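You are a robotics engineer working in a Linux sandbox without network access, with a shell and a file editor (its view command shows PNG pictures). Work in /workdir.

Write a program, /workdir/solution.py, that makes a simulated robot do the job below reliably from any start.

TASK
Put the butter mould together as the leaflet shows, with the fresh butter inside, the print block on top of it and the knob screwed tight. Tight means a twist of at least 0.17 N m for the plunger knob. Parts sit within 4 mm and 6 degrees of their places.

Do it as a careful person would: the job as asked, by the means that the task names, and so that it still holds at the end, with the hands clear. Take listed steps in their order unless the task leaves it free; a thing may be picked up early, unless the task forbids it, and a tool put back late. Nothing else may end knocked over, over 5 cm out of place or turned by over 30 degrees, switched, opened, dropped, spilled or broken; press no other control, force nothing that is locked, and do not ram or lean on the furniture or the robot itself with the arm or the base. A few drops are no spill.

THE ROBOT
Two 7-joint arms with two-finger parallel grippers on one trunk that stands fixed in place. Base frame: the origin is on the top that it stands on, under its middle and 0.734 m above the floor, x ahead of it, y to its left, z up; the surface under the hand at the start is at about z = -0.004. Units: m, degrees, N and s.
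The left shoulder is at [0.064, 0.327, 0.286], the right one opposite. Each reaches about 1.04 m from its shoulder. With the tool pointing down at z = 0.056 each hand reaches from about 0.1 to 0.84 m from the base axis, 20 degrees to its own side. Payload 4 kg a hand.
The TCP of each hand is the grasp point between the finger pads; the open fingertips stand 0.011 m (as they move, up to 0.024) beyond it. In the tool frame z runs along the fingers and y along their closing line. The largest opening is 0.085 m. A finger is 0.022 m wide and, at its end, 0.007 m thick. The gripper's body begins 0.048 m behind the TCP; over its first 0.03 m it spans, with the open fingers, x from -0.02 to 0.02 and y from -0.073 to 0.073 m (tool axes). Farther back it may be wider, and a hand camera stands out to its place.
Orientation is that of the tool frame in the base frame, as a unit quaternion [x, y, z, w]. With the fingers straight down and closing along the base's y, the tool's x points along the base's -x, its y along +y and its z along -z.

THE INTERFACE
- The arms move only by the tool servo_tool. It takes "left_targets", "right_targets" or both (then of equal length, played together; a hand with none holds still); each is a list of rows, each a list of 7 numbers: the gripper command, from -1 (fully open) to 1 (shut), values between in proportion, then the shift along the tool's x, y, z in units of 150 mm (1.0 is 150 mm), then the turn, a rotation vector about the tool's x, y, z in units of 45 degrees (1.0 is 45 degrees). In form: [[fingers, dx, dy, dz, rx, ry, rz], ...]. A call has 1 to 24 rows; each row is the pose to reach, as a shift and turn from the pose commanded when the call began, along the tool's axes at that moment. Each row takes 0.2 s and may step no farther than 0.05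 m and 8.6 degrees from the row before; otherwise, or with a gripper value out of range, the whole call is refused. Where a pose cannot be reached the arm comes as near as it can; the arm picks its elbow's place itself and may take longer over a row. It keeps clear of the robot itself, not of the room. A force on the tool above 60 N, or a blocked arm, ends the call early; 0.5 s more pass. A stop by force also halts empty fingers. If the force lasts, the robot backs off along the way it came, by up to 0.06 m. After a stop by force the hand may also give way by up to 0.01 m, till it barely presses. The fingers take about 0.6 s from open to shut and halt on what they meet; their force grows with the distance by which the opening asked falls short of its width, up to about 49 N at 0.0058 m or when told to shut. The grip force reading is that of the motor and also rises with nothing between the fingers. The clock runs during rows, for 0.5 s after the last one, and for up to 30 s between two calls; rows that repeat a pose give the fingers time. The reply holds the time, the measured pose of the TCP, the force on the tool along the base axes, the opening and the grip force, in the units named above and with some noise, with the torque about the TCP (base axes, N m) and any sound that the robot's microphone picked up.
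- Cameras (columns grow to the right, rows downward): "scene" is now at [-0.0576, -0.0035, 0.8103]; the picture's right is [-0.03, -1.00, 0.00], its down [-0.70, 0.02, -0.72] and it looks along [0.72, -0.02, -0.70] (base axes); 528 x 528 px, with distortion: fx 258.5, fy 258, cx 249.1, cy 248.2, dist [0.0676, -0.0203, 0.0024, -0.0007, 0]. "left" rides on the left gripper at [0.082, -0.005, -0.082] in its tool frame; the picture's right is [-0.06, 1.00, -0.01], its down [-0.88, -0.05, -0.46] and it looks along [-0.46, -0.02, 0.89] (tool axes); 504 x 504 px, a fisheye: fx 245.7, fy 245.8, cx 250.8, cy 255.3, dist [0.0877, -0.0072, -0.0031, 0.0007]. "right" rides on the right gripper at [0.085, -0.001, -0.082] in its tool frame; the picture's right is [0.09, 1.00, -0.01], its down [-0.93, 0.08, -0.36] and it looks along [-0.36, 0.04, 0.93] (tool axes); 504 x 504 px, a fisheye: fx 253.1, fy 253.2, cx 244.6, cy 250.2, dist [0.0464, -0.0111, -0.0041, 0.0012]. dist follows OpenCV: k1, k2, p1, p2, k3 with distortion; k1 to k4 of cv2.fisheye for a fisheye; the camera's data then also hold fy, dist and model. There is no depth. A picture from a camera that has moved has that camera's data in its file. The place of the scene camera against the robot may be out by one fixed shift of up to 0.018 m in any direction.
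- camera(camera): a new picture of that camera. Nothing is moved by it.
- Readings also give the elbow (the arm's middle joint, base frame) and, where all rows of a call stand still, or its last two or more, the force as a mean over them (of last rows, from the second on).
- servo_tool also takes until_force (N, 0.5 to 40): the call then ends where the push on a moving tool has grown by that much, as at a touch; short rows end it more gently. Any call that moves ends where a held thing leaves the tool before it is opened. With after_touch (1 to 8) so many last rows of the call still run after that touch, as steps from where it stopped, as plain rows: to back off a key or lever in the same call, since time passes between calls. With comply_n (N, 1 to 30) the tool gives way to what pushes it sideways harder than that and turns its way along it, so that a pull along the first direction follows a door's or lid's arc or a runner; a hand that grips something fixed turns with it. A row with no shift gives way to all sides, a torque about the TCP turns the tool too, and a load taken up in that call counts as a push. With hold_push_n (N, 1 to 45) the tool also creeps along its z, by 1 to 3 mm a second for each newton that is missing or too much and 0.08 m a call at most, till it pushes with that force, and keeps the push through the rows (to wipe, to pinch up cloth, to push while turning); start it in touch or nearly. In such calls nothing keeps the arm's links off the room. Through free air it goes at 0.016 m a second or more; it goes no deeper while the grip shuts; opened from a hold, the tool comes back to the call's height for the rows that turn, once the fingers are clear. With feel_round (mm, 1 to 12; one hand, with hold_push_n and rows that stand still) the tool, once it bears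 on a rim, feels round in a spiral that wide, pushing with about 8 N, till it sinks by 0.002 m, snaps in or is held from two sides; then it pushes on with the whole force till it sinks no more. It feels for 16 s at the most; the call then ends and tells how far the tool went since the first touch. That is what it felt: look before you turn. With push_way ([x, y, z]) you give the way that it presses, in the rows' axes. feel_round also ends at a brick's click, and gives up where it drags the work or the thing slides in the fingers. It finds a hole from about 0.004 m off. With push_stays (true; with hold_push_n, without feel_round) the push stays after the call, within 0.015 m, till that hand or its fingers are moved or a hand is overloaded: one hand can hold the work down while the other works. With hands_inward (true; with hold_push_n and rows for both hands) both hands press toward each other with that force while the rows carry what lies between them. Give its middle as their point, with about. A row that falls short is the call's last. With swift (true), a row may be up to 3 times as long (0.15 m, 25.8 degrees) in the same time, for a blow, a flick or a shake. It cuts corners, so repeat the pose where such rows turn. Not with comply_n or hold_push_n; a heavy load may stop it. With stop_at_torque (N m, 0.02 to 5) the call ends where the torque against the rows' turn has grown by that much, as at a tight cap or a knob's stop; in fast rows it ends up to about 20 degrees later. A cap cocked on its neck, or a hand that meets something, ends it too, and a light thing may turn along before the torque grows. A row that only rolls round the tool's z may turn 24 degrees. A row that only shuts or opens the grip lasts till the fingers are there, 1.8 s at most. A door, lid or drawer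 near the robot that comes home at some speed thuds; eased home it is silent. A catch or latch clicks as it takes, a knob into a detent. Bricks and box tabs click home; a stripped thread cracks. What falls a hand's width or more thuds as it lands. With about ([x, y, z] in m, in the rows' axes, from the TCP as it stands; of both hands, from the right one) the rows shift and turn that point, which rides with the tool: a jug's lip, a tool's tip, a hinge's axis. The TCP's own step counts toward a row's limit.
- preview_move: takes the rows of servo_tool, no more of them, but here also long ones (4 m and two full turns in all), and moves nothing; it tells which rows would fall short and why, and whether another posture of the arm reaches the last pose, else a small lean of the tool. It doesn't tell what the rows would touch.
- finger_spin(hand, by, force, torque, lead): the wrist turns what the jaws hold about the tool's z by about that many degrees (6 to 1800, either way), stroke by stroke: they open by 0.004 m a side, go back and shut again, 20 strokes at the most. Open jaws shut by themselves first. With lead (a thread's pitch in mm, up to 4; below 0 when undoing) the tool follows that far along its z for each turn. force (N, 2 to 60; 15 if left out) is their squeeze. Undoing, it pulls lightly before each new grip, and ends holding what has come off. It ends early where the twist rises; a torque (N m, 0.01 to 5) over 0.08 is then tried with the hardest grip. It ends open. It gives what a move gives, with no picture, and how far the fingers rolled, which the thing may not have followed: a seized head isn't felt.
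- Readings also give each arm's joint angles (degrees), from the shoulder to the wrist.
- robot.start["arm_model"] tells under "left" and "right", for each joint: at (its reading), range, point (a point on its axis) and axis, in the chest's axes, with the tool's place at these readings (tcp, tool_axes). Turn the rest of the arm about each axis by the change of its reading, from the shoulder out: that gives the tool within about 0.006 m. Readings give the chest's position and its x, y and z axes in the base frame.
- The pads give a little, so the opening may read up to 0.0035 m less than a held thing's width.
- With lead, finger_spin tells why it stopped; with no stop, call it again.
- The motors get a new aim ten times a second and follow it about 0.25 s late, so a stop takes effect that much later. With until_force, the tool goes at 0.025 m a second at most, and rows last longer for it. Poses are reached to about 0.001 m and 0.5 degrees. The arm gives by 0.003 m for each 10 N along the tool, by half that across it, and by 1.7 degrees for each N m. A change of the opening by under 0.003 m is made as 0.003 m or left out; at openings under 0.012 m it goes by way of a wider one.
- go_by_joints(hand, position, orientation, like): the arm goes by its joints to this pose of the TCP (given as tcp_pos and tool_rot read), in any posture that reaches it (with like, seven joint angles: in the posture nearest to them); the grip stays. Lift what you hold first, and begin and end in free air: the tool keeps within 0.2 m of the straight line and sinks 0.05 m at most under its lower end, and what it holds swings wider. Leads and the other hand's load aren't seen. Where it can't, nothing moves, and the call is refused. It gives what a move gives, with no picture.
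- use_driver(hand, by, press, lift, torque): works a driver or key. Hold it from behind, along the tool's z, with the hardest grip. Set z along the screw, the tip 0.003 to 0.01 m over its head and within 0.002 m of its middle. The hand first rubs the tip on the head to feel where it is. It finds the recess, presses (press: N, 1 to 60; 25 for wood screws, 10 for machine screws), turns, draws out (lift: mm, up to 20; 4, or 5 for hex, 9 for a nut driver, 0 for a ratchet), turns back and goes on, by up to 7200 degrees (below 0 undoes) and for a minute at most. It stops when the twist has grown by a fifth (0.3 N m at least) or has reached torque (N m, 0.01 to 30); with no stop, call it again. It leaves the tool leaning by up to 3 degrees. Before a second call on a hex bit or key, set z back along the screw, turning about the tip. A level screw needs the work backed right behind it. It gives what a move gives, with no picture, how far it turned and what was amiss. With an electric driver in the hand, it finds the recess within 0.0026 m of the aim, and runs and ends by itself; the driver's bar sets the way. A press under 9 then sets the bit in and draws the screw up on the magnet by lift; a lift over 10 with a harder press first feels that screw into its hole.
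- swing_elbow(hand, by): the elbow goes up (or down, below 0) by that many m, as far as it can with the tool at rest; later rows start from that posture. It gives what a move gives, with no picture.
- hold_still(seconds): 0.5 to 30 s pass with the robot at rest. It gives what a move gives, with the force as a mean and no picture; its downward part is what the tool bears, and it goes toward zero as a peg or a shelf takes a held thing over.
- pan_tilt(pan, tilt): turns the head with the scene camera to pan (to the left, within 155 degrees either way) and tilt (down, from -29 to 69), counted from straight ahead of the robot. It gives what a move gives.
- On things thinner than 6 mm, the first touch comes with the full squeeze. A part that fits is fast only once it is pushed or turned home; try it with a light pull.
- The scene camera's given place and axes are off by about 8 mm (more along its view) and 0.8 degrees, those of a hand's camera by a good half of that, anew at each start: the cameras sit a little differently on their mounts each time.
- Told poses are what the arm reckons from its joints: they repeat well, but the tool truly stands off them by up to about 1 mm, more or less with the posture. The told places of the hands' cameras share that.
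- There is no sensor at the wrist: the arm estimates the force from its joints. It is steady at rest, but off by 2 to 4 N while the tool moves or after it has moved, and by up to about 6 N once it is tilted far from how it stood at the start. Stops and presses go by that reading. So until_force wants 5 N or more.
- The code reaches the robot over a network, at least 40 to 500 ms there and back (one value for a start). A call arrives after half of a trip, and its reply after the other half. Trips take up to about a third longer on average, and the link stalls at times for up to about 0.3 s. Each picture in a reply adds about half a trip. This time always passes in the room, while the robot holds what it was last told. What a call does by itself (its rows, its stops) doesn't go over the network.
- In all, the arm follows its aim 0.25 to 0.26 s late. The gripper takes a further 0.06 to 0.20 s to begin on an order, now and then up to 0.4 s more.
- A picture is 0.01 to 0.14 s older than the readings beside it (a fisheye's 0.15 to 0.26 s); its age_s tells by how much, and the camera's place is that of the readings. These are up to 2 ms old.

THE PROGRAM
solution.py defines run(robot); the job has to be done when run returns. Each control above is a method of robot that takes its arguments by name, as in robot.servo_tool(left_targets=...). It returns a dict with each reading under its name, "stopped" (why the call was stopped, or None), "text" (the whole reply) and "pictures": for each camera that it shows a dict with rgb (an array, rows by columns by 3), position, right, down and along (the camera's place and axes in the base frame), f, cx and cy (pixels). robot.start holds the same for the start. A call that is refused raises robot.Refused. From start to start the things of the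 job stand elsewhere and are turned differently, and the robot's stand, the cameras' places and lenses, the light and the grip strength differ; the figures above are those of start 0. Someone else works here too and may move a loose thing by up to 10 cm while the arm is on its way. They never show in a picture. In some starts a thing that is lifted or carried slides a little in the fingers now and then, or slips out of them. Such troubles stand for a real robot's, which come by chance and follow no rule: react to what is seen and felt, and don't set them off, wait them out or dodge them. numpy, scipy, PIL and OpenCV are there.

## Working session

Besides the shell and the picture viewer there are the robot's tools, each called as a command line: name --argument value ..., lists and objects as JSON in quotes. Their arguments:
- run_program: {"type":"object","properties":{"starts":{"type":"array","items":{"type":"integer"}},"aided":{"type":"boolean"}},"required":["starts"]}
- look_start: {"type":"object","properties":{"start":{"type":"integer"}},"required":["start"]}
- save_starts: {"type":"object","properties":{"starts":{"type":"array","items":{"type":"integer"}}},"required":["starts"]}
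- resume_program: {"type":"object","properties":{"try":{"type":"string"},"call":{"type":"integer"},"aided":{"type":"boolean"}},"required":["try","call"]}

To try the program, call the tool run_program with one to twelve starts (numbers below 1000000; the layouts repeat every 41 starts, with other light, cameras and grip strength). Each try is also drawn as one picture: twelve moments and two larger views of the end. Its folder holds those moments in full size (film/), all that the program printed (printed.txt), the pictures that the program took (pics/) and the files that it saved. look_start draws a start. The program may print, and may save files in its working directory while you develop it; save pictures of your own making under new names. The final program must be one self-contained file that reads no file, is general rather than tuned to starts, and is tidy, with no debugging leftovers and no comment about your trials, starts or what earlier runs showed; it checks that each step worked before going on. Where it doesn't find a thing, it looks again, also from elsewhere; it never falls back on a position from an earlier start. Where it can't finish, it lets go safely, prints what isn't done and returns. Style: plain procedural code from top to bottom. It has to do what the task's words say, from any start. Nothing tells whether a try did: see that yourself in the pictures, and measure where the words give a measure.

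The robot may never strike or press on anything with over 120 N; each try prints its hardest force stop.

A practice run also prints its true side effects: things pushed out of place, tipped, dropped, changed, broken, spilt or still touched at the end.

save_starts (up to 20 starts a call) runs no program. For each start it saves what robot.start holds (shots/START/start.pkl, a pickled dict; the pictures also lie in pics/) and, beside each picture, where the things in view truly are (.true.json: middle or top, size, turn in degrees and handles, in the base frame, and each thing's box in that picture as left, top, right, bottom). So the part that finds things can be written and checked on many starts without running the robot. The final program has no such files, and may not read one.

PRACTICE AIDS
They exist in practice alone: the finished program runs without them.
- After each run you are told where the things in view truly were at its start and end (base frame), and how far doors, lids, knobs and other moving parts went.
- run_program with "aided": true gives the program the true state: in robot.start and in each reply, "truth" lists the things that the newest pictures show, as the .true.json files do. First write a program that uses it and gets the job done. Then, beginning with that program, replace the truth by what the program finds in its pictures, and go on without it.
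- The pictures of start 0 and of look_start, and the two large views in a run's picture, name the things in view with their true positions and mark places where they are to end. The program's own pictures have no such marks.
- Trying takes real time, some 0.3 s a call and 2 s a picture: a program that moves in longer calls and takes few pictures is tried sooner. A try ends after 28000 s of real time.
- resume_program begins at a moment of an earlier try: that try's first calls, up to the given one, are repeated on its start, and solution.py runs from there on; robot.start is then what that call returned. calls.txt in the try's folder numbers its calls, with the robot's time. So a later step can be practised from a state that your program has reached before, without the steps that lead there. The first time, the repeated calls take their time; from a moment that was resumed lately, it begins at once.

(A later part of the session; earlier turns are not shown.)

```bash
cd /workdir && ls && ls runs | tail -15 && wc -l src/*.py && cat dev/build.py && cat dev/build3.py
```

```text
dev
pics
runs
shots
solution.py
src
src_before_tidy
start0
view
058_start736294
058_start758625
058_start80484
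058_start832053
058_start84770
058_start914543
058_start957108
059_start714779
060_start714779
061_start714779
062_start714779
062_start84770
063_start714779
064_start84770
065_start714779
  235 src/a_head.py
  276 src/b_vision.py
  236 src/c_find.py
  256 src/d_motion.py
  248 src/e_survey.py
  659 src/f_job.py
 1910 total
"""build.py [final] | with EXTRA.py | resume RUN CALL EXTRA.py: concatenates src/*.py into solution.py.
resume embeds the job state of the last camera call <= CALL and runs experiment() from EXTRA.py"""
import sys,glob,pickle,base64
text=''.join(open(f).read() for f in sorted(glob.glob('/workdir/src/*.py')))
if 'final' in sys.argv: text=''.join(l for l in text.splitlines(True) if '#DBG' not in l)
else:
    if 'with' in sys.argv: text+='\n\n'+open(sys.argv[2]).read()
    if 'resume' in sys.argv:
        L=pickle.load(open(f'/workdir/runs/{sys.argv[2]}/log.pkl','rb'))['log'][:int(sys.argv[3])]
        st=[e['state'] for e in L if e.get('state')][-1]
        if 'endstate' in sys.argv: st=pickle.load(open(f'/workdir/runs/{sys.argv[2]}/log.pkl','rb'))['end']
        text+='\n\n'+open(sys.argv[4]).read()+f'''
def run(robot):
    import pickle,base64
    vars(job).update(pickle.loads(base64.b64decode({base64.b64encode(pickle.dumps(st))!r})))
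    job.robot=robot;job.reply=robot.hold_still(seconds=0.5)
    experiment()
'''
    text+=open('/workdir/dev/wrap.py').read()
compile(text,'solution.py','exec');open('/workdir/solution.py','w').write(text);print(len(text.splitlines()),'lines')
"build3.py CLOCK:RUN:NSEATED:KIND ...: resume a try without log; state from RUN's log at the pick with NSEATED parts seated"
import sys,glob,pickle,base64
text=''.join(open(f).read() for f in sorted(glob.glob('/workdir/src/*.py')))
S=[]
for a in sys.argv[1:]:
    clock,run,n,upto=a.split(':');R=pickle.load(open(f'/workdir/runs/{run}/log.pkl','rb'))
    st=[e['state'] for e in R['log'] if e.get('state') and e['state']['surveyed'] and e['state']['doubted'] and sum(bool(p.seat) for p in e['state']['loose'])==int(n)][0]
    S.append((float(clock),st,int(upto)))
text=text.replace('''
    while not job.tight and job.setbacks < MOST_SETBACKS:''',f'''
    import pickle,base64
    job.reply=robot.hold_still(seconds=0.5)
    _,st,upto=min(pickle.loads(base64.b64decode({base64.b64encode(pickle.dumps(S))!r})),key=lambda s:abs(s[0]-job.reply["clock"]))
    vars(job).update(st);job.aimed={{h:tool(h) for h in HANDS}};job.asked=dict.fromkeys(HANDS,WIDE_OPEN);job.setbacks=1;job.failed_grips=[]
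    while len(seated())<upto and not job.tight and job.setbacks < MOST_SETBACKS:''')+open('/workdir/dev/wrap.py').read()
compile(text,'solution.py','exec');open('/workdir/solution.py','w').write(text)
```

```bash
cd /workdir && cat src/f_job.py
```

```text
# ---------------------------------------------------------------- the mould

# The leaflet's steps: the kind of part, and its x, y, z (mm) and yaw on the base.
SEATS = [("side", 0, -33, 18, 0), ("side", 0, 33, 18, 180), ("end", -55, 0, 30, 90), ("end", 55, 0, 30, 90),
         ("yoke", -75, 0, 61, 90), ("yoke", 75, 0, 61, 90), ("butter", 0, 0, 30, 0),
         ("print block", 0, 0, 70, 0), ("knob", 0, 0, 98, 0)]
# In mm: how far above its seat a part begins to go in, and how far above it the fingers may let go.
WAY_IN = {"side": 12, "end": 54, "yoke": 23, "butter": 54, "print block": 14, "knob": 12}
LET_GO = {"side": 4, "end": 10, "yoke": 6, "butter": 35, "print block": 6, "knob": 10.5}
# From attempt to attempt: a part's shift on the base in mm, or the knob's tip in degrees.
NUDGES = (0, 0), (0, 0), (0.8, 0.8), (-0.8, -0.8), (0.8, -0.8), (-0.8, 0.8)
KNOB_TIPS = 0, 4, -4, 0, 8, -8
THREAD_LENGTH, THREAD_PITCH = 8.5, 1.25
TIGHT = 0.35
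MOST_SETBACKS = 10


def seated(*kinds):
    return [part for part in job.loose if part.seat and (not kinds or part.kind in kinds)]


def open_seats():
    return [seat for seat in SEATS if seat not in [part.seat for part in job.loose]]


def seat_pose(seat):
    """Where a part belongs; the ends and yokes follow the sides, which have some play, and the knob its stud."""
    kind, x, y, z, yaw = seat
    if kind == "knob" and seated("print block"):
        return seated("print block")[0].pose @ shift(z=size("print block")[2])
    frame, skew = job.base.pose, 0
    if kind in ("end", "yoke") and len(seated("side")) == 2:
        far, near = (moved(inv(frame) @ side.pose, size("side")[2] * Z)
                     for side in sorted(seated("side"), key=lambda side: side.seat))
        frame, skew = frame @ shift(*(far + near)[:2] / 2), heading(near - far) - 90
    return frame @ shift(*scaled(kind, (x, y, z))) @ turn(Z, yaw + skew)


def nearest_turn(part, seat):
    """Of the poses in which a part fits its seat, the one turned least from its own."""
    home = seat_pose(seat)
    yaw = heading((inv(home) @ part.pose)[:, 0])
    return home @ turn(Z, {"side": 0, "knob": yaw}.get(part.kind, 180 * round(yaw / 180)))


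def sits(part, seat):
    """Whether a part is in its seat; the knob may still stand up on the thread."""
    ideal = new_part(part.kind, nearest_turn(part, seat))
    off = middle(part) - middle(ideal)
    dbg("sits", seat, mm(off), delta(ideal.pose, part.pose))  #DBG
    height, angle = (0.012, 8) if part.kind == "knob" else (0.002, 4.5)
    return norm(off[:2]) < 0.0033 and -0.006 < off[2] < height and angle_between(ideal.pose, part.pose) < angle


def over_base(part):
    return (np.abs(moved(inv(job.base.pose), middle(part))) < size("base") / 2)[:2].all()


def track_mould(views):
    """Measures the base anew, also if it was moved, and with it a held part and those that guide it in."""
    before, belief = job.base.pose, spread((3, 3, 0.05), (0.01, 0.01, 2))
    if not track(views, job.base, belief, 0.6):
        steps = np.arange(-0.12, 0.121, 0.005)
        grid = [before @ shift(x, y) for x, y in product(steps, steps)]
        guesses = [best_pose(views, job.base, [pose @ turn(Z, yaw) for pose in grid]) for yaw in range(-45, 46, 3)]
        if not track(views, job.base, belief, 0.4, guesses):
            raise RuntimeError("the mould is not where it was")
    for part in seated():
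        part.pose = job.base.pose @ inv(before) @ part.pose
    guides = seated("side", "print block")
    parts, beliefs = [job.base, *guides], [belief] + [spread((0.5, 0.5, 0.01), (0.05, 0.05, 0.3))] * len(guides)
    if job.held:
        parts, beliefs = parts + [job.held.part], beliefs + [spread(1, (0.1, 1, 0.3), tool(job.held.hand))]
    was = parts[-1].pose  #DBG
    fit(views, parts, beliefs, (2, 2, 2))
    dbg("guides", [delta(nearest_turn(p, p.seat), p.pose) for p in guides], "last", delta(was, parts[-1].pose))  #DBG


def check_mould(views):
    """Takes each seated part that the views don't show in its seat for lost."""
    track_mould(views)
    for part in seated("side", "end", "yoke", "print block"):
        if not (track(views, part, spread(1, 0.5), 0.5, [nearest_turn(part, part.seat)]) and sits(part, part.seat)):
            dbg("LOST", part.seat)  #DBG
            part.pose, part.last, part.seat = None, part.pose, None


# ---------------------------------------------------------------- choosing a grip

# In mm: how far the fingertips go over a part.
GRIP_DEPTH = {"side": 24, "end": 22, "yoke": 10.5, "butter": 15, "print block": 12.5, "knob": 23}


def grip_frames(kind):
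    """Turns of a part's frame that put y along a line to close the jaws on, and z toward the hand."""
    lines = [turn(Z, yaw) for yaw in range(0, 180, 15)] if kind == "knob" else [np.eye(4), turn(Z, 90), turn(X, 90)]
    return [line @ turn(Y, face) @ turn(Z, flip) for line in lines for face in (0, 90, 180, 270) for flip in (0, 180)]


def grips(kind):
    """The ways to hold a part, each with the tool's pose in the part's frame.

    For more reach the hand may come at a yoke askew; the jaws then tip it into line.
    """
    for core, frame in product(cores(kind), grip_frames(kind)):
        length, width, height = norm(frame[:3, :3].T * np.ptp(core, axis=1), axis=1)
        if width > 0.07:
            continue
        can_place = frame[2, 2] > 0.9 and abs(width - size(kind)[1]) < 0.001
        offsets = (0,) if kind == "knob" else (0, 0.1, -0.1, 0.2, -0.2, 0.3, -0.3)
        leans = [(tilt, 0) for tilt in range(-48, 49, 12)] + [(0, 8), (0, -8), (0, 15), (0, -15)] * (kind == "yoke")
        for offset, share, (tilt, askew) in product(offsets, (1, 0.7), leans):
            depth = share * min(scaled(kind, GRIP_DEPTH[kind]), height - 0.002)
            corner = 0.008 * np.cos(np.radians(tilt)) + 0.011 * abs(np.sin(np.radians(tilt)))
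            pads = shift(*core.mean(1)) @ frame @ shift(offset * length, 0, height / 2 - depth + corner)
            pose, approach = (pads @ turn(Y, 180 + tilt) @ turn(X, roll) @ shift(z=0.008 - finger_reach(width))
                              for roll in (0, askew))
            cost = abs(offset) * (40 if kind == "butter" else 10) + 6 * (1 - share) + abs(tilt) / 20 + abs(askew) / 6
            yield SimpleNamespace(pose=pose, approach=approach, width=width, can_place=can_place, cost=cost)


def reach_cost(hand, pose):
    """How awkward it is for a hand to come down to a pose from the carrying height; infinite if it can't."""
    angles = posture(hand, pose, backed(pose, 0.04), above(hand, pose)) if lean(-pose[:3, 2]) < 55 else None
    if angles is None:
        return np.inf
    across = max(0, -pose[1, 3] * np.sign(SHOULDER[hand][1]))
    return lean(-pose[:3, 2]) / 20 + abs(angles[2]) / 30 + (angles[6] / 200) ** 2 + 4 * across


def ways_to_take(parts, choice, toward):
    """The ways to pick up one of the parts with one of the grips, easiest first."""
    ways = []
    for grip, part, hand in product(choice, parts, HANDS):
        pose = part.pose @ grip.approach
        cost = grip.cost + reach_cost(hand, pose) + 2 * norm(middle(part) - toward)
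        for used, tried in job.failed_grips:
            cost += 0.7 * (hand == used) + 1.6 * (norm((pose - tried)[:, 3]) < 0.007) * (1 + (norm(pose - tried) < 0.1))
        if cost < np.inf:
            ways += [SimpleNamespace(cost=cost + extra, part=part, hand=hand, grip=grip, gape=grip.width + play)
                     for extra, play in ((0, min(0.024, WIDE_OPEN - grip.width)), (0.8, 0.008))]
    for way in sorted(ways, key=lambda way: way.cost):
        part, shut = way.part, hand_boxes(way.grip.width + 0.002)
        pose = part.pose @ way.grip.approach
        if (is_clear(part.pose @ way.grip.pose, shut, [part], 0) and is_clear(pose, shut, others(part), 0.001)
                and all(is_clear(backed(pose, up), hand_boxes(way.gape), others(part), 0.0015) for up in (0, 0.03))):
            yield way


def pose_at_seat(hand, part, grip_pose, width, seat):
    """The easiest pose of the tool with a part, held that way, in its seat. None if the hand doesn't fit there."""
    yaws = range(0, 360, {"side": 360, "knob": 30}.get(part.kind, 180))
    homes = [seat_pose(seat) @ turn(Z, yaw) @ grip_pose for yaw in yaws]
    for home in sorted(homes, key=lambda home: reach_cost(hand, home)):
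        highest = shift(z=scaled(part.kind, LET_GO[part.kind])) @ home
        if reach_cost(hand, home) < np.inf and can_open(highest, width, part):
            return home
    return None


def can_open(pose, width, part):
    return all(is_clear(pose, hand_boxes(width + play), others(part), 0.0005) for play in (0, 0.008))


def can_spread(pose, parts):
    """Whether the fingers keep well clear of these parts at every opening."""
    return all(is_clear(pose, hand_boxes(width), parts, 0.008) for width in np.linspace(0, WIDE_OPEN, 5))


# ---------------------------------------------------------------- taking and placing

def close_on(hand, part, grip):
    """Eases the jaws shut to a little under a part's width: some 20 N on wood, 2.5 N on the soft butter."""
    squeezes, least, rows = (0.0026, 0.004), 10, 1
    if part.kind == "butter":
        squeezes, least, rows = np.arange(0.0018, 0.0037, 0.0003), 2.55 if job.setbacks else 2.25, 20
    for squeeze in squeezes:
        set_fingers(hand, grip.width - squeeze + 0.006)
        set_fingers(hand, grip.width - squeeze, rows)
        force = job.reply[f"{hand}_finger_force"]
        dbg("grip", part.kind, mm(grip.width), mm(opening(hand)), force)  #DBG
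        if force > least:
            break
    if not (force > least and -0.0055 < opening(hand) - grip.width < 0.003):
        raise RuntimeError(f"the fingers missed the {part.kind}")
    off = inv(part.pose @ grip.approach) @ tool(hand)
    part.pose = tool(hand) @ inv(grip.pose @ twist([off[0, 3], 0, off[2, 3], 0, rotation_vector(off)[1], 0]))
    job.held = SimpleNamespace(hand=hand, part=part, width=grip.width)


def let_go(hand):
    """Opens the jaws a little, draws the hand clear of what they held, and opens them wide."""
    if job.held and job.held.hand == hand:
        job.held = None
    set_fingers(hand, min(opening(hand) + 0.009, WIDE_OPEN))
    if job.held:
        move(hand, job.aimed[hand] @ shift(z=-0.07), 0.01)
    elif tool(hand)[2, 3] < CARRY_HEIGHT - 0.01:
        move(hand, backed(job.aimed[hand], 0.04), 0.01)
        if not can_spread(tool(hand), others(None)):
            rise(hand)
    set_fingers(hand, WIDE_OPEN)


def track_held(views):
    """Measures how the held part lies between the pads, where it may have slid and turned."""
    hand, part = job.held.hand, job.held.part
    pads = tool(hand) @ shift(z=finger_reach(job.held.width) - 0.008)
    for slide, tip, least in ((0.012, 20, 0.7), (0.024, 40, 0.4)):
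        slides = [pads @ shift(x, 0, z) for x, z in product(np.arange(-slide, slide + 0.001, 0.002), repeat=2)]
        turns = [turn(Y, pitch) @ inv(pads) @ part.pose for pitch in np.arange(-tip, tip + 1, 2.5)]
        guesses = [best_pose(views, part, slides @ turned) for turned in turns]
        if track(views, part, spread((2, 1, 2), (0.1, 3, 0.2), pads), least, guesses):
            return
    raise RuntimeError(f"the {part.kind} is not in the fingers as it was")


def lift(hand, part):
    """Lifts a gripped part, unless the base comes up with it. A side that leans in its slot is righted first."""
    may_stick = over_base(part)
    if may_stick and part.kind == "side" and lean(part.pose[:3, 2]) < 45:
        upright = part.pose @ turn(X, -np.degrees(np.arcsin(part.pose[2, 1])))
        move(hand, shift(z=0.002) @ upright @ inv(part.pose) @ job.aimed[hand], 0.004)
    start = job.aimed[hand]
    move(hand, shift(z=0.02) @ start, 0.007)
    if may_stick and job.reply[f"{hand}_wrist_force"][2] < -6:
        move(hand, start, 0.004)
        let_go(hand)
        raise RuntimeError(f"the {part.kind} is stuck in the mould")
    rise(hand)


def pick(way):
    hand, part, grip = way.hand, way.part, way.grip
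    dbg("pick", part.kind, hand, "cost %.2f" % way.cost, mm(middle(part)), delta(np.eye(4), grip.approach), way.gape)  #DBG
    job.doubted = [part]
    job.failed_grips.append((hand, part.pose @ grip.approach))
    travel(hand, above(hand, part.pose @ grip.approach), part.pose @ grip.approach)
    for height in (0.04, 0.03):
        if not track(look(hand), part, RESTING, max(0.5 - 0.04 * job.setbacks, 0.35)):
            raise RuntimeError(f"the {part.kind} is not where it was")
        if height < 0.04 or not can_spread(backed(part.pose @ grip.approach, height), others(part)):
            set_fingers(hand, way.gape)
        move(hand, backed(part.pose @ grip.approach, height))
    if not move(hand, part.pose @ grip.approach, 0.004, until_force=8):
        raise RuntimeError(f"the fingers met something on their way to the {part.kind}")
    close_on(hand, part, grip)
    job.failed_grips.clear()
    lift(hand, part)


def aim(seat):
    """Looks at the held part and the mould with both hands; gives the tool's pose with that part in its seat."""
    views = look(*HANDS)
    track_held(views)
    track_mould(views)
    return nearest_turn(job.held.part, seat) @ inv(job.held.part.pose) @ tool(job.held.hand)


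def rub(hand, centre, radius):
    """Moves the hand once round a small level circle, so that a part which bears on a rim slips off it."""
    follow(hand, [shift(*radius * turn(Z, yaw)[:3, 0]) @ centre for yaw in range(0, 400, 20)] + [centre])


def nudged(home, attempt):
    """The tool's pose, varied for a further attempt: shifted a little, or with the knob tipped about its head."""
    hand, part = job.held.hand, job.held.part
    if part.kind == "knob":
        head = moved(inv(tool(hand)) @ part.pose, cores("knob")[0].mean(1))
        return home @ about(head, turn(Y, KNOB_TIPS[attempt]))
    return shift(*job.base.pose[:3, :2] @ NUDGES[attempt] / 1000) @ home


def lower_in(seat, home):
    """Lowers the held part into its seat as far as the fingers fit. False if it sticks before that."""
    hand, part, width = job.held.hand, job.held.part, job.held.width
    way_in, highest = scaled(part.kind, (WAY_IN[part.kind], LET_GO[part.kind]))
    stop = scaled("knob", THREAD_LENGTH - 1.5) if part.kind == "knob" else -0.0005
    while not can_open(shift(z=stop) @ home, width, part):
        stop += 0.0005
        if stop > highest + 0.003:
            raise RuntimeError(f"the {part.kind} has slid so that the fingers are in the way")
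    move(hand, shift(z=way_in + 0.003) @ home, 0.004)
    for radius in (0,) if part.kind == "butter" else (0, 0.0015, 0.0025):
        if radius:
            rub(hand, at_height(home, tool(hand)[2, 3] - 0.002), radius)
        move(hand, shift(z=stop) @ home, 0.002, until_force=8)
        short = part.pose[2, 3] - seat_pose(seat)[2, 3]
        dbg("lowered", part.kind, "stop", mm(stop), "short", mm(short), delta(nearest_turn(part, seat), part.pose))  #DBG
        if short < np.clip(highest + 0.0005, stop + 0.0012, stop + 0.003):
< truncated lines 291-339 >
...ise RuntimeError(f"the {part.kind} doesn't sit in its place")
    part.seat, job.doubted, job.setbacks = seat, [], 0
    rise(hand)


def free_spots(hand, part, grip_pose):
    """Poses of the tool that set a held part down on the board, on the face away from the hand; easiest first."""
    rest = inv(min(grip_frames(part.kind), key=lambda frame: frame[:, 2] @ grip_pose[:, 2]))
    half = np.abs(rest[:3, :3]) @ size(part.kind) / 2
    on_spot = shift(z=half[2]) @ rest @ shift(z=-size(part.kind)[2] / 2) @ grip_pose
    spots = []
    for x, y, yaw in product(np.arange(-0.33, 0.34, 0.03), np.arange(-0.12, 0.13, 0.02), range(0, 360, 90)):
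        spot = job.board.pose @ shift(x, y) @ turn(Z, yaw)
        cost = reach_cost(hand, spot @ on_spot) + 5 * abs(norm(spot[:2, 3] - SHOULDER[hand][:2]) - 0.5)
        if cost < np.inf and (np.abs((x, y)) + np.abs(moved(turn(Z, yaw), half))[:2] < size("board")[:2] / 2).all():
            spots.append((cost, spot))
    for margin, (_, spot) in product((0.035, 0.02, 0.008), sorted(spots, key=lambda entry: entry[0])):
        room = np.array([[(-side, side) for side in half[:2] + margin] + [(0.002, 2 * half[2])]])
        if is_clear(spot, room, others(part), 0):
            yield spot @ on_spot


def set_down():
    hand, part = job.held.hand, job.held.part
    spots = list(islice(free_spots(hand, part, inv(part.pose) @ tool(hand)), 40))
    if not spots:
        raise RuntimeError(f"there is no room to put the {part.kind} down")
    spot = next((spot for spot in spots if can_open(spot, job.held.width, part)), spots[0])
    job.doubted = [part]
    park(OTHER[hand])
    rise(hand)
    travel(hand, above(hand, spot), spot)
    move(hand, shift(z=0.03) @ spot, 0.02)
    move(hand, spot, 0.002, until_force=7)
    let_go(hand)
    rise(hand)


# ---------------------------------------------------------------- turning a fallen part over

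def meeting_pose(grip_poses):
    """Where to hold a part in the air so that both hands reach their grips on it. None if there is no such pose."""
    left, right = (-grip_poses[hand][:3, 2] for hand in ("left", "right"))
    across, up = (left - right) / norm(left - right), (left + right) / norm(left + right)
    level = np.eye(4)
    level[:3, :3] = np.cross(across, up), across, up
    level = level @ shift(*-sum(grip_poses.values())[:3, 3] / 2)
    for pitch, yaw, x in product((0, -30, 30), (0, 25, -25), (0.56, 0.48)):
        pose = shift(x, 0, 0.25) @ turn(Z, yaw) @ turn(Y, pitch) @ level
        if all(posture(hand, pose @ grip, pose @ grip @ shift(z=-0.08)) is not None
               and is_clear(pose @ grip, hand_boxes(WIDE_OPEN), [job.leaflet, *seated()], 0.04)
               for hand, grip in grip_poses.items()):
            return pose
    return None


def plan_handover(giver, part, held_at, width, seat):
    """The other hand's grip to take a part over and seat it, and the part's pose meanwhile. None if there is none."""
    taker, alone = OTHER[giver], [new_part(part.kind, np.eye(4))]
    choice = [grip for grip in grips(part.kind) if grip.can_place and angle_between(grip.pose, grip.approach) < 1
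              and -0.75 < grip.pose[:, 2] @ held_at[:, 2] < 0.2]
    for grip in sorted(choice, key=lambda grip: grip.cost):
        if all(gap_between(held_at @ shift(z=-away), hand_boxes(width + play), grip.pose @ shift(z=-short),
                           hand_boxes(grip.width + gape)) > 0.004
               for play, away, gape, short in ((0, 0, 0.014, 0), (0.009, 0, 0, 0), (0, 0, 0.014, 0.025),
                                               (0.009, 0.025, 0, 0))):
            pose = meeting_pose({giver: held_at, taker: grip.pose})
            if (pose is not None and is_clear(grip.pose, hand_boxes(grip.width + 0.002), alone, 0)
                    and pose_at_seat(taker, part, grip.pose, grip.width, seat) is not None):
                return grip, pose
    return None


def hand_over(seat):
    """Passes the held part to the other hand, which takes it by its top."""
    giver, taker, part = job.held.hand, OTHER[job.held.hand], job.held.part
    held_at = inv(part.pose) @ tool(giver)
    plan = plan_handover(giver, part, held_at, job.held.width, seat)
    if plan is None:
        raise RuntimeError(f"the {part.kind} can't be passed on as it is held")
    grip, pose = plan
    dbg("handover", part.kind, "cost %.2f" % grip.cost, delta(np.eye(4), grip.pose))  #DBG
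    travel(giver, pose @ held_at, pose @ held_at @ shift(z=-0.08))
    travel(taker, pose @ grip.pose @ shift(z=-0.08), pose @ grip.pose)
    track_held(look(*HANDS))
    job.asked[taker] = grip.width + 0.014
    move(taker, part.pose @ grip.pose @ shift(z=-0.035), 0.01)
    track_held(look(*HANDS))
    if not move(taker, part.pose @ grip.pose, 0.004, until_force=8):
        raise RuntimeError(f"the fingers met something on their way to the {part.kind}")
    close_on(taker, part, grip)
    let_go(giver)
    park(giver)


# ---------------------------------------------------------------- the leaflet's steps

def plan_push(part):
    """A hand, and the first and last pose of its shut fingers, to slide a part to where it can be taken. Or None."""
    lying, heights = part.pose, corners(part)[:, 2]
    yaws = [heading(axis) + turned for turned in (0, 180, 15, -15, 165, 195)
            for axis in lying.T[:3] if abs(axis[2]) < 0.7]
    gap = 0.012 + 0.4 * np.ptp(heights)
    for distance, yaw in product((0.04, 0.08, 0.12), yaws):
        frame = shift(*middle(part)[:2], heights.min() + 0.005) @ turn(Z, yaw)
        steps = [shift(*along * frame[:3, 0]) for along in np.arange(0, distance + gap, 0.01)]
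        goal = shift(*distance * frame[:3, 0]) @ lying
        path = [shift(z=0.003) @ step @ lying for step in steps]
        if ((np.abs((inv(job.board.pose) @ goal)[:2, 3]) > size("board")[:2] / 2 - 0.02).any()
                or not all(is_clear(pose, solid(part.kind), others(part), -0.002) for pose in path)):
            continue
        rear = moved(inv(frame), corners(part))[:, 0].min()
        firsts = [frame @ shift(rear - gap, aside, finger_reach(0)) @ turn(Z, spin) @ turn(Y, 180)
                  for aside, spin in product((0, 0.008, -0.008), (90, -90))]
        for first, hand in product(firsts, HANDS[::1 if lying[1, 3] < 0 else -1]):
            if (posture(hand, above(hand, first), first, steps[-1] @ first) is not None
                    and all(is_clear(step @ first, hand_boxes(0), others(part), 0.002) for step in steps)):
                part.pose = goal
                can_take = any(ways_to_take([part], grips(part.kind), middle(part)))
                part.pose = lying
                if can_take:
                    return hand, first, steps[-1] @ first
                break
    return None


def push(hand, first, last):
    park(OTHER[hand])
    travel(hand, above(hand, first), first, last)
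    set_fingers(hand, 0)
    move(hand, shift(z=0.04) @ first)
    if move(hand, first, 0.004, until_force=8):
        move(hand, last, 0.004, until_force=8)
    let_go(hand)


def make_room(part):
    """Carries or slides a part that is hemmed in to a free spot, or else its nearest neighbour."""
    job.setbacks += 1
    near = [other for other in job.loose if not other.seat and norm(middle(other) - middle(part)) < 0.15]
    for other in sorted(near, key=lambda other: norm(middle(other) - middle(part))):
        job.doubted = [other]
        for way in ways_to_take([other], grips(other.kind), middle(other)):
            park(OTHER[way.hand])
            pick(way)
            set_down()
            return
        plan = plan_push(other)
        if plan:
            dbg("push", other.kind, plan[0], mm(plan[1][:3, 3]), mm(plan[2][:3, 3]))  #DBG
            push(*plan)
            return
    job.doubted = [part]
    raise RuntimeError(f"no hand can take the {part.kind}")


def fill(seat):
    """Puts a part into a seat: directly, or by way of the other hand if it has fallen over.

    Where another part lies in the way on the base, it is carried off instead.
    """
    kind, point = seat[0], seat_pose(seat)[:3, 3]
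    for part in reversed(job.loose):
        if over_base(part) and part.kind != kind and (kind == "side" or not part.seat):
            part.seat = None
            make_room(part)
            return
    parts = [part for part in job.loose if part.kind == kind and not part.seat]
    parts = [part for part in parts if lean(part.pose[:3, 2]) > 20] or parts
    for way in ways_to_take(parts, [grip for grip in grips(kind) if grip.can_place], point):
        home = pose_at_seat(way.hand, way.part, way.grip.pose, way.grip.width, seat)
        if home is not None:
            watch(OTHER[way.hand], point, [way.part.pose @ way.grip.approach, home])
            pick(way)
            place(seat)
            return
    for way in islice(ways_to_take(parts, grips(kind), point), 100):
        if plan_handover(way.hand, way.part, way.grip.pose, way.grip.width, seat):
            park(OTHER[way.hand])
            pick(way)
            hand_over(seat)
            place(seat)
            return
    make_room(parts[0])


def hold_base():
    """Presses an end of the base down with the two spread fingertips of one hand; gives that hand."""
    for tilt, (hand, yaw) in product((40, 33), (("left", 0), ("right", 180), ("left", 180), ("right", 0))):
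        tips = job.base.pose @ turn(Z, yaw) @ shift(*scaled("base", (95, 0, 37)))
        pose = tips @ turn(Y, 180 + tilt) @ turn(Z, 180) @ shift(z=-finger_reach(WIDE_OPEN))
        start = shift(z=0.03) @ pose @ shift(z=-0.06)
        if posture(hand, start, pose) is not None and clear_of_leaflet(start, 0.02):
            break
    else:
        raise RuntimeError("no hand can hold the mould's base")
    park(OTHER[hand])
    rise(hand)
    travel(hand, within_reach(hand, at_height(start, CARRY_HEIGHT)))
    travel(hand, start, pose)
    move(hand, shift(z=0.012) @ pose, 0.015)
    move(hand, pose, 0.004, until_force=8)
    follow(hand, [job.aimed[hand]] * 10, hold_push_n=30, push_way=(-pose[2, :3]).tolist(), push_stays=True)
    return hand


def release_base(hand):
    move(hand, shift(z=0.015) @ tool(hand), 0.005)
    move(hand, job.aimed[hand] @ shift(z=-0.06), 0.015)


def over_knob(hand):
    """The tool's pose for gripping the screwed-down knob, with the wrist wound back for half a turn."""
    centred = job.base.pose @ shift(z=scaled("knob", SEATS[-1][3] + 17) + finger_reach(size("knob")[1]))
    poses = [centred @ turn(Z, yaw) @ turn(Y, 180) for yaw in range(0, 360, 10)]
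    poses = [pose for pose in poses if reach_cost(hand, pose) < np.inf]
    if not poses:
        raise RuntimeError(f"the {hand} hand can't reach the knob")
    return min(poses, key=lambda pose: abs(posture(hand, pose)[6] * JOINT_SIGNS[hand][6] + 85))


def tighten():
    """Screws the knob down in half turns, centred on the mould anew for each, until a fresh grip turns it no more."""
    knob, stud = seated("knob")[0], moved(job.base.pose, scaled("knob", SEATS[-1][1:4]))
    width, pitch = size("knob")[1], scaled("knob", THREAD_PITCH)
    job.doubted = [knob]
    hand = OTHER[hold_base()]
    start = over_knob(hand)
    travel(hand, above(hand, start), start)
    height = knob.pose[2, 3] - stud[2]
    on_base, torque_stops = inv(job.base.pose) @ start, 0
    for stroke in range(22):
        if stroke % 3 == 0:
            track_mould(look(*HANDS))
        job.asked[hand] = width + 0.014
        move(hand, shift(z=max(height, 0)) @ job.base.pose @ on_base, 0.008)
        free = call("finger_spin", hand=hand, by=170, lead=float(1000 * pitch), torque=TIGHT)
        torque_stops = torque_stops + 1 if "torque asked for" in str(job.reply["stopped"]) else 0
        if (torque_stops > 1 and job.reply["fingers rolled"] < 30) or not (free or torque_stops):
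            break
        height -= pitch * job.reply["fingers rolled"] / 360
    let_go(hand)
    release_base(OTHER[hand])
    watch(OTHER[hand], stud, [start])
    knob.pose = nearest_turn(knob, SEATS[-1])
    views = look(*HANDS) + close_views(knob)
    track_mould(views)
    down = track(views, knob, spread(1.5, 0.5), 0.5) and knob.pose[2, 3] - stud[2] < 0.002
    if not (torque_stops > 1 and down):
        raise RuntimeError("the knob is not tight yet")
    job.tight, job.doubted = True, []
    check_mould(views)


# ---------------------------------------------------------------- the job

def stand_clear():
    """Puts down what is still held and lifts both hands clear of the work."""
    for hand in HANDS:
        if not (job.held and job.held.hand == hand):
            if job.asked[hand] < WIDE_OPEN:
                let_go(hand)
            rise(hand)
    if job.held:
        set_down()


def settle_doubts():
    """Looks for the parts whose place is in doubt, and notes whether they sit in a seat."""
    while job.doubted or missing():
        part = (job.doubted or missing()).pop()
        part.seat = None
        seek(part)
        part.seat = next((seat for seat in open_seats() if seat[0] == part.kind and sits(part, seat)), None)


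def withdraw():
    """Leaves the work with empty hands; what can't be put in a free spot is lowered where it is."""
    for attempt in range(3):
        try:
            if job.held and attempt:
                move(job.held.hand, at_height(job.aimed[job.held.hand], 0), until_force=8)
                let_go(job.held.hand)
            stand_clear()
            for hand in HANDS:
                park(hand)
            return
        except (RuntimeError, job.robot.Refused) as trouble:
            print(f"Setback: {trouble}.")


def run(robot):
    job.robot, job.reply, job.asked = robot, robot.start, dict.fromkeys(HANDS, WIDE_OPEN)
    job.aimed = {hand: tool(hand) for hand in HANDS}
    job.held, job.doubted, job.failed_grips = None, [], []
    job.surveyed, job.tight, job.setbacks = False, False, 0
    job.board, job.leaflet, job.base = new_part("board"), new_part("leaflet"), new_part("base")
    job.loose = [new_part(seat[0]) for seat in SEATS]
    job.parts = [job.board, job.leaflet, job.base, *job.loose]

    while not job.tight and job.setbacks < MOST_SETBACKS:
        try:
            if not job.surveyed:
                survey()
            stand_clear()
            settle_doubts()
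            if job.setbacks and seated():
                check_mould(close_views(job.base))
                settle_doubts()
            if open_seats():
                fill(open_seats()[0])
            else:
                tighten()
        except (RuntimeError, job.robot.Refused) as trouble:
            dbg("TROUBLE", trouble)  #DBG
            print(f"Setback: {trouble}.")
            job.setbacks += 1
    withdraw()

    undone = [f"{seat[0]} not in its place" for seat in open_seats()] + ([] if job.tight else ["knob not tight"])
    print("Not done: " + ", ".join(undone) + "." if undone else "The mould is together and the knob is tight.")
```

```bash
cd /workdir && sed -n 288,342p src/f_job.py; grep -c "def lift" solution.py; ls runs/065_start714779; cat dev/wrap.py
```

```text
        short = part.pose[2, 3] - seat_pose(seat)[2, 3]
        dbg("lowered", part.kind, "stop", mm(stop), "short", mm(short), delta(nearest_turn(part, seat), part.pose))  #DBG
        if short < np.clip(highest + 0.0005, stop + 0.0012, stop + 0.003):
            return True
    return False


def catch_thread():
    """Rubs the knob round on the stud. True if it plainly sinks on, or if the print block follows a light pull."""
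    hand, knob, block = job.held.hand, job.held.part, seated("print block")[0]
    on_thread = seat_pose(SEATS[-1])[2, 3] + scaled("knob", THREAD_LENGTH)
    centre = at_height(job.aimed[hand], on_thread - 0.0015 + (tool(hand) - knob.pose)[2, 3])
    for radius in (0.0015, 0.003):
        rub(hand, centre, radius)
        dbg("rubbed", mm(knob.pose[2, 3] - on_thread))  #DBG
        if knob.pose[2, 3] < on_thread + 0.0003 and track(look(*HANDS), knob, spread(0.5, 0.5), 0.75):
            return True
    move(hand, shift(z=0.009) @ centre, 0.002)
    lifted = shift(z=knob.pose[2, 3] - on_thread) @ block.pose
    caught = best_pose(look(*HANDS), block, [block.pose, lifted]) is lifted
    dbg("pulled", caught)  #DBG
    if caught:
        move(hand, centre, 0.002, until_force=6)
    return caught


def place(seat):
    hand, part = job.held.hand, job.held.part
    home = pose_at_seat(hand, part, inv(part.pose) @ tool(hand), job.held.width, seat)
    if home is None:
        raise RuntimeError(f"the {part.kind} can't be put in as it is held")
    travel(hand, above(hand, home, max(CARRY_HEIGHT, tool(hand)[2, 3])), home)
    watch(OTHER[hand], seat_pose(seat)[:3, 3], [home])
    hover = shift(z=scaled(part.kind, WAY_IN[part.kind] + 8))
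    move(hand, hover @ aim(seat), 0.02)
    if part.kind != "butter":
        set_fingers(hand, 0)
    for attempt in range(len(NUDGES)):
        home = nudged(aim(seat), attempt)
        if lower_in(seat, home) and (part.kind != "knob" or catch_thread()):
            break
        move(hand, hover @ home, 0.008)
    else:
        raise RuntimeError(f"the {part.kind} doesn't go in")
    let_go(hand)
    part.pose = shift(z=scaled("knob", THREAD_LENGTH) * (part.kind == "knob")) @ nearest_turn(part, seat)
    views = look(*HANDS)
    track_mould(views)
    if not (track(views, part, spread(1, 1), 0.5) and sits(part, seat)):
        seek(part)
        if not sits(part, seat):
            raise RuntimeError(f"the {part.kind} doesn't sit in its place")
    part.seat, job.doubted, job.setbacks = seat, [], 0
    rise(hand)

1
calls.txt
film
film.png
log.pkl
log.txt
pics
printed.txt
solution.py


# ================= development wrapper =================
import pickle as _pickle, copy as _copy, time as _time, traceback as _tb
_LOG, _TXT = [], []
def mm(x): return np.round(np.asarray(x) * 1000, 1).tolist()
def delta(a, b):
    d = inv(a) @ b
    return "d%s r%s" % (mm(d[:3, 3]), np.round(np.degrees(rotation_vector(d)), 1).tolist())
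def dbg(*a): _TXT.append("    " + " ".join(("%.4g" % x if isinstance(x, float) else str(x)) for x in a).replace("np.float64", "").replace("np.float32", ""))
def _state(): return _copy.deepcopy({k: v for k, v in vars(job).items() if k not in ("robot", "reply", "views")})
class _Proxy:
    def __init__(s, r): s.r, s.start, s.Refused = r, {k: v for k, v in r.start.items() if k != "truth"}, r.Refused
    def __getattr__(s, name):
        def f(**kw):
            n = len(_LOG) + 1
            try: r = getattr(s.r, name)(**kw)
            except s.Refused as e:
                _LOG.append(dict(name=name, kw=kw, refused=str(e))); _TXT.append(f"{n} {name} REFUSED {e}"); raise
            e = dict(name=name, kw=kw, reply={k: v for k, v in r.items() if k != "pictures"}, state=_state() if name == "camera" else None)
            e["pictures"] = {c: {k: v for k, v in p.items() if k != "rgb"} for c, p in (r.get("pictures") or {}).items()}
            _LOG.append(e)
            h = kw.get("hand") or ("left" if "left_targets" in kw else "right" if "right_targets" in kw else None)
            if h:
                known = ("clock", "left_", "right_", "chest", "head", "left joints allow", "right joints allow")
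                extra = [l for l in r["text"].split("\n") if not l.startswith(known)]
                opts = {k: v for k, v in kw.items() if k not in ("hand", "position", "orientation", "like", h + "_targets")}
                _TXT.append(f"{n} t{r['clock']} {name[:5]} {h[0]} {opts or ''} p{mm(r[h + '_tcp_pos'])} F{r[h + '_wrist_force']} w{mm(r[h + '_gripper_width'])} g{r[h + '_finger_force']}" + (f" q{np.round(r[h + '_joint angles']).astype(int).tolist()}" if name != "servo_tool" else "") + (f" {extra}" if extra else ""))
            elif name != "hold_still": _TXT.append(f"{n} {name} {list(kw.values())}")
            return {k: v for k, v in r.items() if k != "truth"}
        return f
_run = run
def run(robot):
    t0 = _time.process_time()
    try: _run(_Proxy(robot))
    except Exception:
        _TXT.append(_tb.format_exc()); print(_tb.format_exc().strip().split("\n")[-1][:200])
    print("cpu %.0f calls %d" % (_time.process_time() - t0, len(_LOG)))
    open("log.txt", "w").write("\n".join(_TXT) + "\n")
    _pickle.dump(dict(log=_LOG, start={k: v for k, v in robot.start.items()}, end=_state()), open("log.pkl", "wb"))
```

resume_program --try "058_start714779" --call 291

```text
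start 714779: the program ran to its end; ended at 2281 s after 593 calls; force stops 0; side effects: none; picture: runs/066_start714779/film.png
truly, at the start (base frame, m): mould base middle [0.497, 0.009, 0.021], turned 94.0 degrees; long mould side middle [0.475, -0.262, 0.039], turned -86.0 degrees; short mould end middle [0.574, -0.186, 0.033], turned -86.0 degrees; yoke middle [0.689, -0.184, 0.021], turned -37.0 degrees; long mould side middle [0.414, 0.29, 0.039], turned 95.0 degrees; short mould end middle [0.548, 0.211, 0.033], turned -86.0 degrees; yoke middle [0.487, 0.313, 0.021], turned 175.0 degrees; block of fresh butter middle [0.704, 0.056, 0.026], turned 21.0 degrees; print block middle [0.702, -0.07, 0.026], turned 58.0 degrees; plunger knob middle [0.656, 0.199, 0.024], turned -178.0 degrees; black work board middle [0.556, 0.013, 0.006], turned 94.0 degrees; butter mould leaflet middle [0.239, 0.052, 0.127], turned 90.0 degrees
truly, at the end (base frame, m): mould base middle [0.533, 0.004, 0.021], turned 99.0 degrees; long mould side middle [0.574, -0.017, 0.063], turned 99.0 degrees; short mould end middle [0.558, 0.283, 0.011], turned 2.0 degrees; yoke middle [0.689, -0.184, 0.021], turned -37.0 degrees; long mould side middle [0.501, -0.002, 0.057], turned -81.0 degrees; short mould end middle [0.572, 0.345, 0.033], turned -86.0 degrees; yoke middle [0.487, 0.313, 0.021], turned 175.0 degrees; block of fresh butter middle [0.704, 0.056, 0.026], turned 21.0 degrees; print block middle [0.702, -0.07, 0.026], turned 58.0 degrees; plunger knob middle [0.656, 0.199, 0.024], turned -178.0 degrees
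Setback: the side is stuck in the mould.
Setback: the side is stuck in the mould.
Setback: the fingers missed the end.
Setback: the side is stuck in the mould.
Setback: the side is stuck in the mould.
Not done: side not in its place, end not in its place, end not in its place, yoke not in its place, yoke not in its place, butter not in its place, print block not in its place, knob not in its place, knob not tight.
cpu 181 calls 593
```

```bash
cd /workdir && grep -E "TROUBLE|LOST|pick |examined" runs/066_start714779/log.txt | cut -c1-220 | head -70
```

```text
    examined end 0.8384 [570.9, 345.2, 34.5] 0.3125
    LOST ('side', 0, -33, 18, 0)
    LOST ('end', -55, 0, 30, 90)
    examined end 0.6884 [496.1, -6.6, 40.9] 90.9
    examined side 0.811 [542.5, -7.6, 63.1] 27.19
    pick side left cost 2.27 [542.5, -7.6, 63.1] d[3.5, 0.0, 68.3] r[-0.0, -168.0, -0.0] 0.03496
    TROUBLE the side is stuck in the mould
    examined side 0.8409 [553.0, -8.1, 63.1] 28.25
    pick side left cost 2.31 [553.0, -8.1, 63.1] d[3.5, 0.0, 68.3] r[-0.0, -168.0, -0.0] 0.03496
    TROUBLE the side is stuck in the mould
    examined side 0.8133 [561.8, -10.1, 63.0] 28.3
    pick end right cost 1.79 [496.1, -6.6, 40.9] d[2.5, 19.6, 26.9] r[89.6, -9.4, -9.4] 0.06181
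    TROUBLE the fingers missed the end
    examined end 0.749 [514.2, 3.3, 41.1] 91.06
    examined end -0.272 [327.1, 149.1, 13.5] 93.73
    examined end 0.6959 [511.7, 3.3, 41.6] 90.35
    examined end 0.4769 [507.8, 65.5, 43.0] 76.5
    examined end 0.7094 [513.5, 3.5, 41.2] 90.89
    examined end 0.7415 [514.3, 3.3, 41.0] 90.76
    pick end left cost 2.06 [514.2, 3.3, 41.1] d[0.0, 18.0, 26.9] r[69.3, -69.3, 69.3] 0.085
    examined end 0.644 [556.8, 283.1, 12.6] 89.45
    examined end 0.7239 [556.9, 282.8, 12.0] 87.02
    examined end 0.6583 [556.7, 282.9, 12.3] 89.18
    examined end 0.7115 [556.9, 282.8, 12.2] 87.26
    examined end -0.1741 [516.0, -104.7, 32.9] 92.17
    pick side left cost 2.41 [561.8, -10.1, 63.0] d[3.5, 0.0, 68.3] r[-0.0, -168.0, -0.0] 0.03496
    TROUBLE the side is stuck in the mould
    examined side 0.8229 [571.2, -14.6, 63.3] 28.12
    examined side 0.8297 [571.2, -14.4, 63.4] 28.14
    examined side 0.2767 [550.3, -13.2, 84.9] 3.09
    examined side 0.4175 [550.5, -9.1, 91.1] 2.772
    pick side left cost 3.39 [571.2, -14.4, 63.4] d[6.8, 0.0, 68.8] r[-0.0, -156.0, -0.0] 0.03496
    TROUBLE the side is stuck in the mould
```

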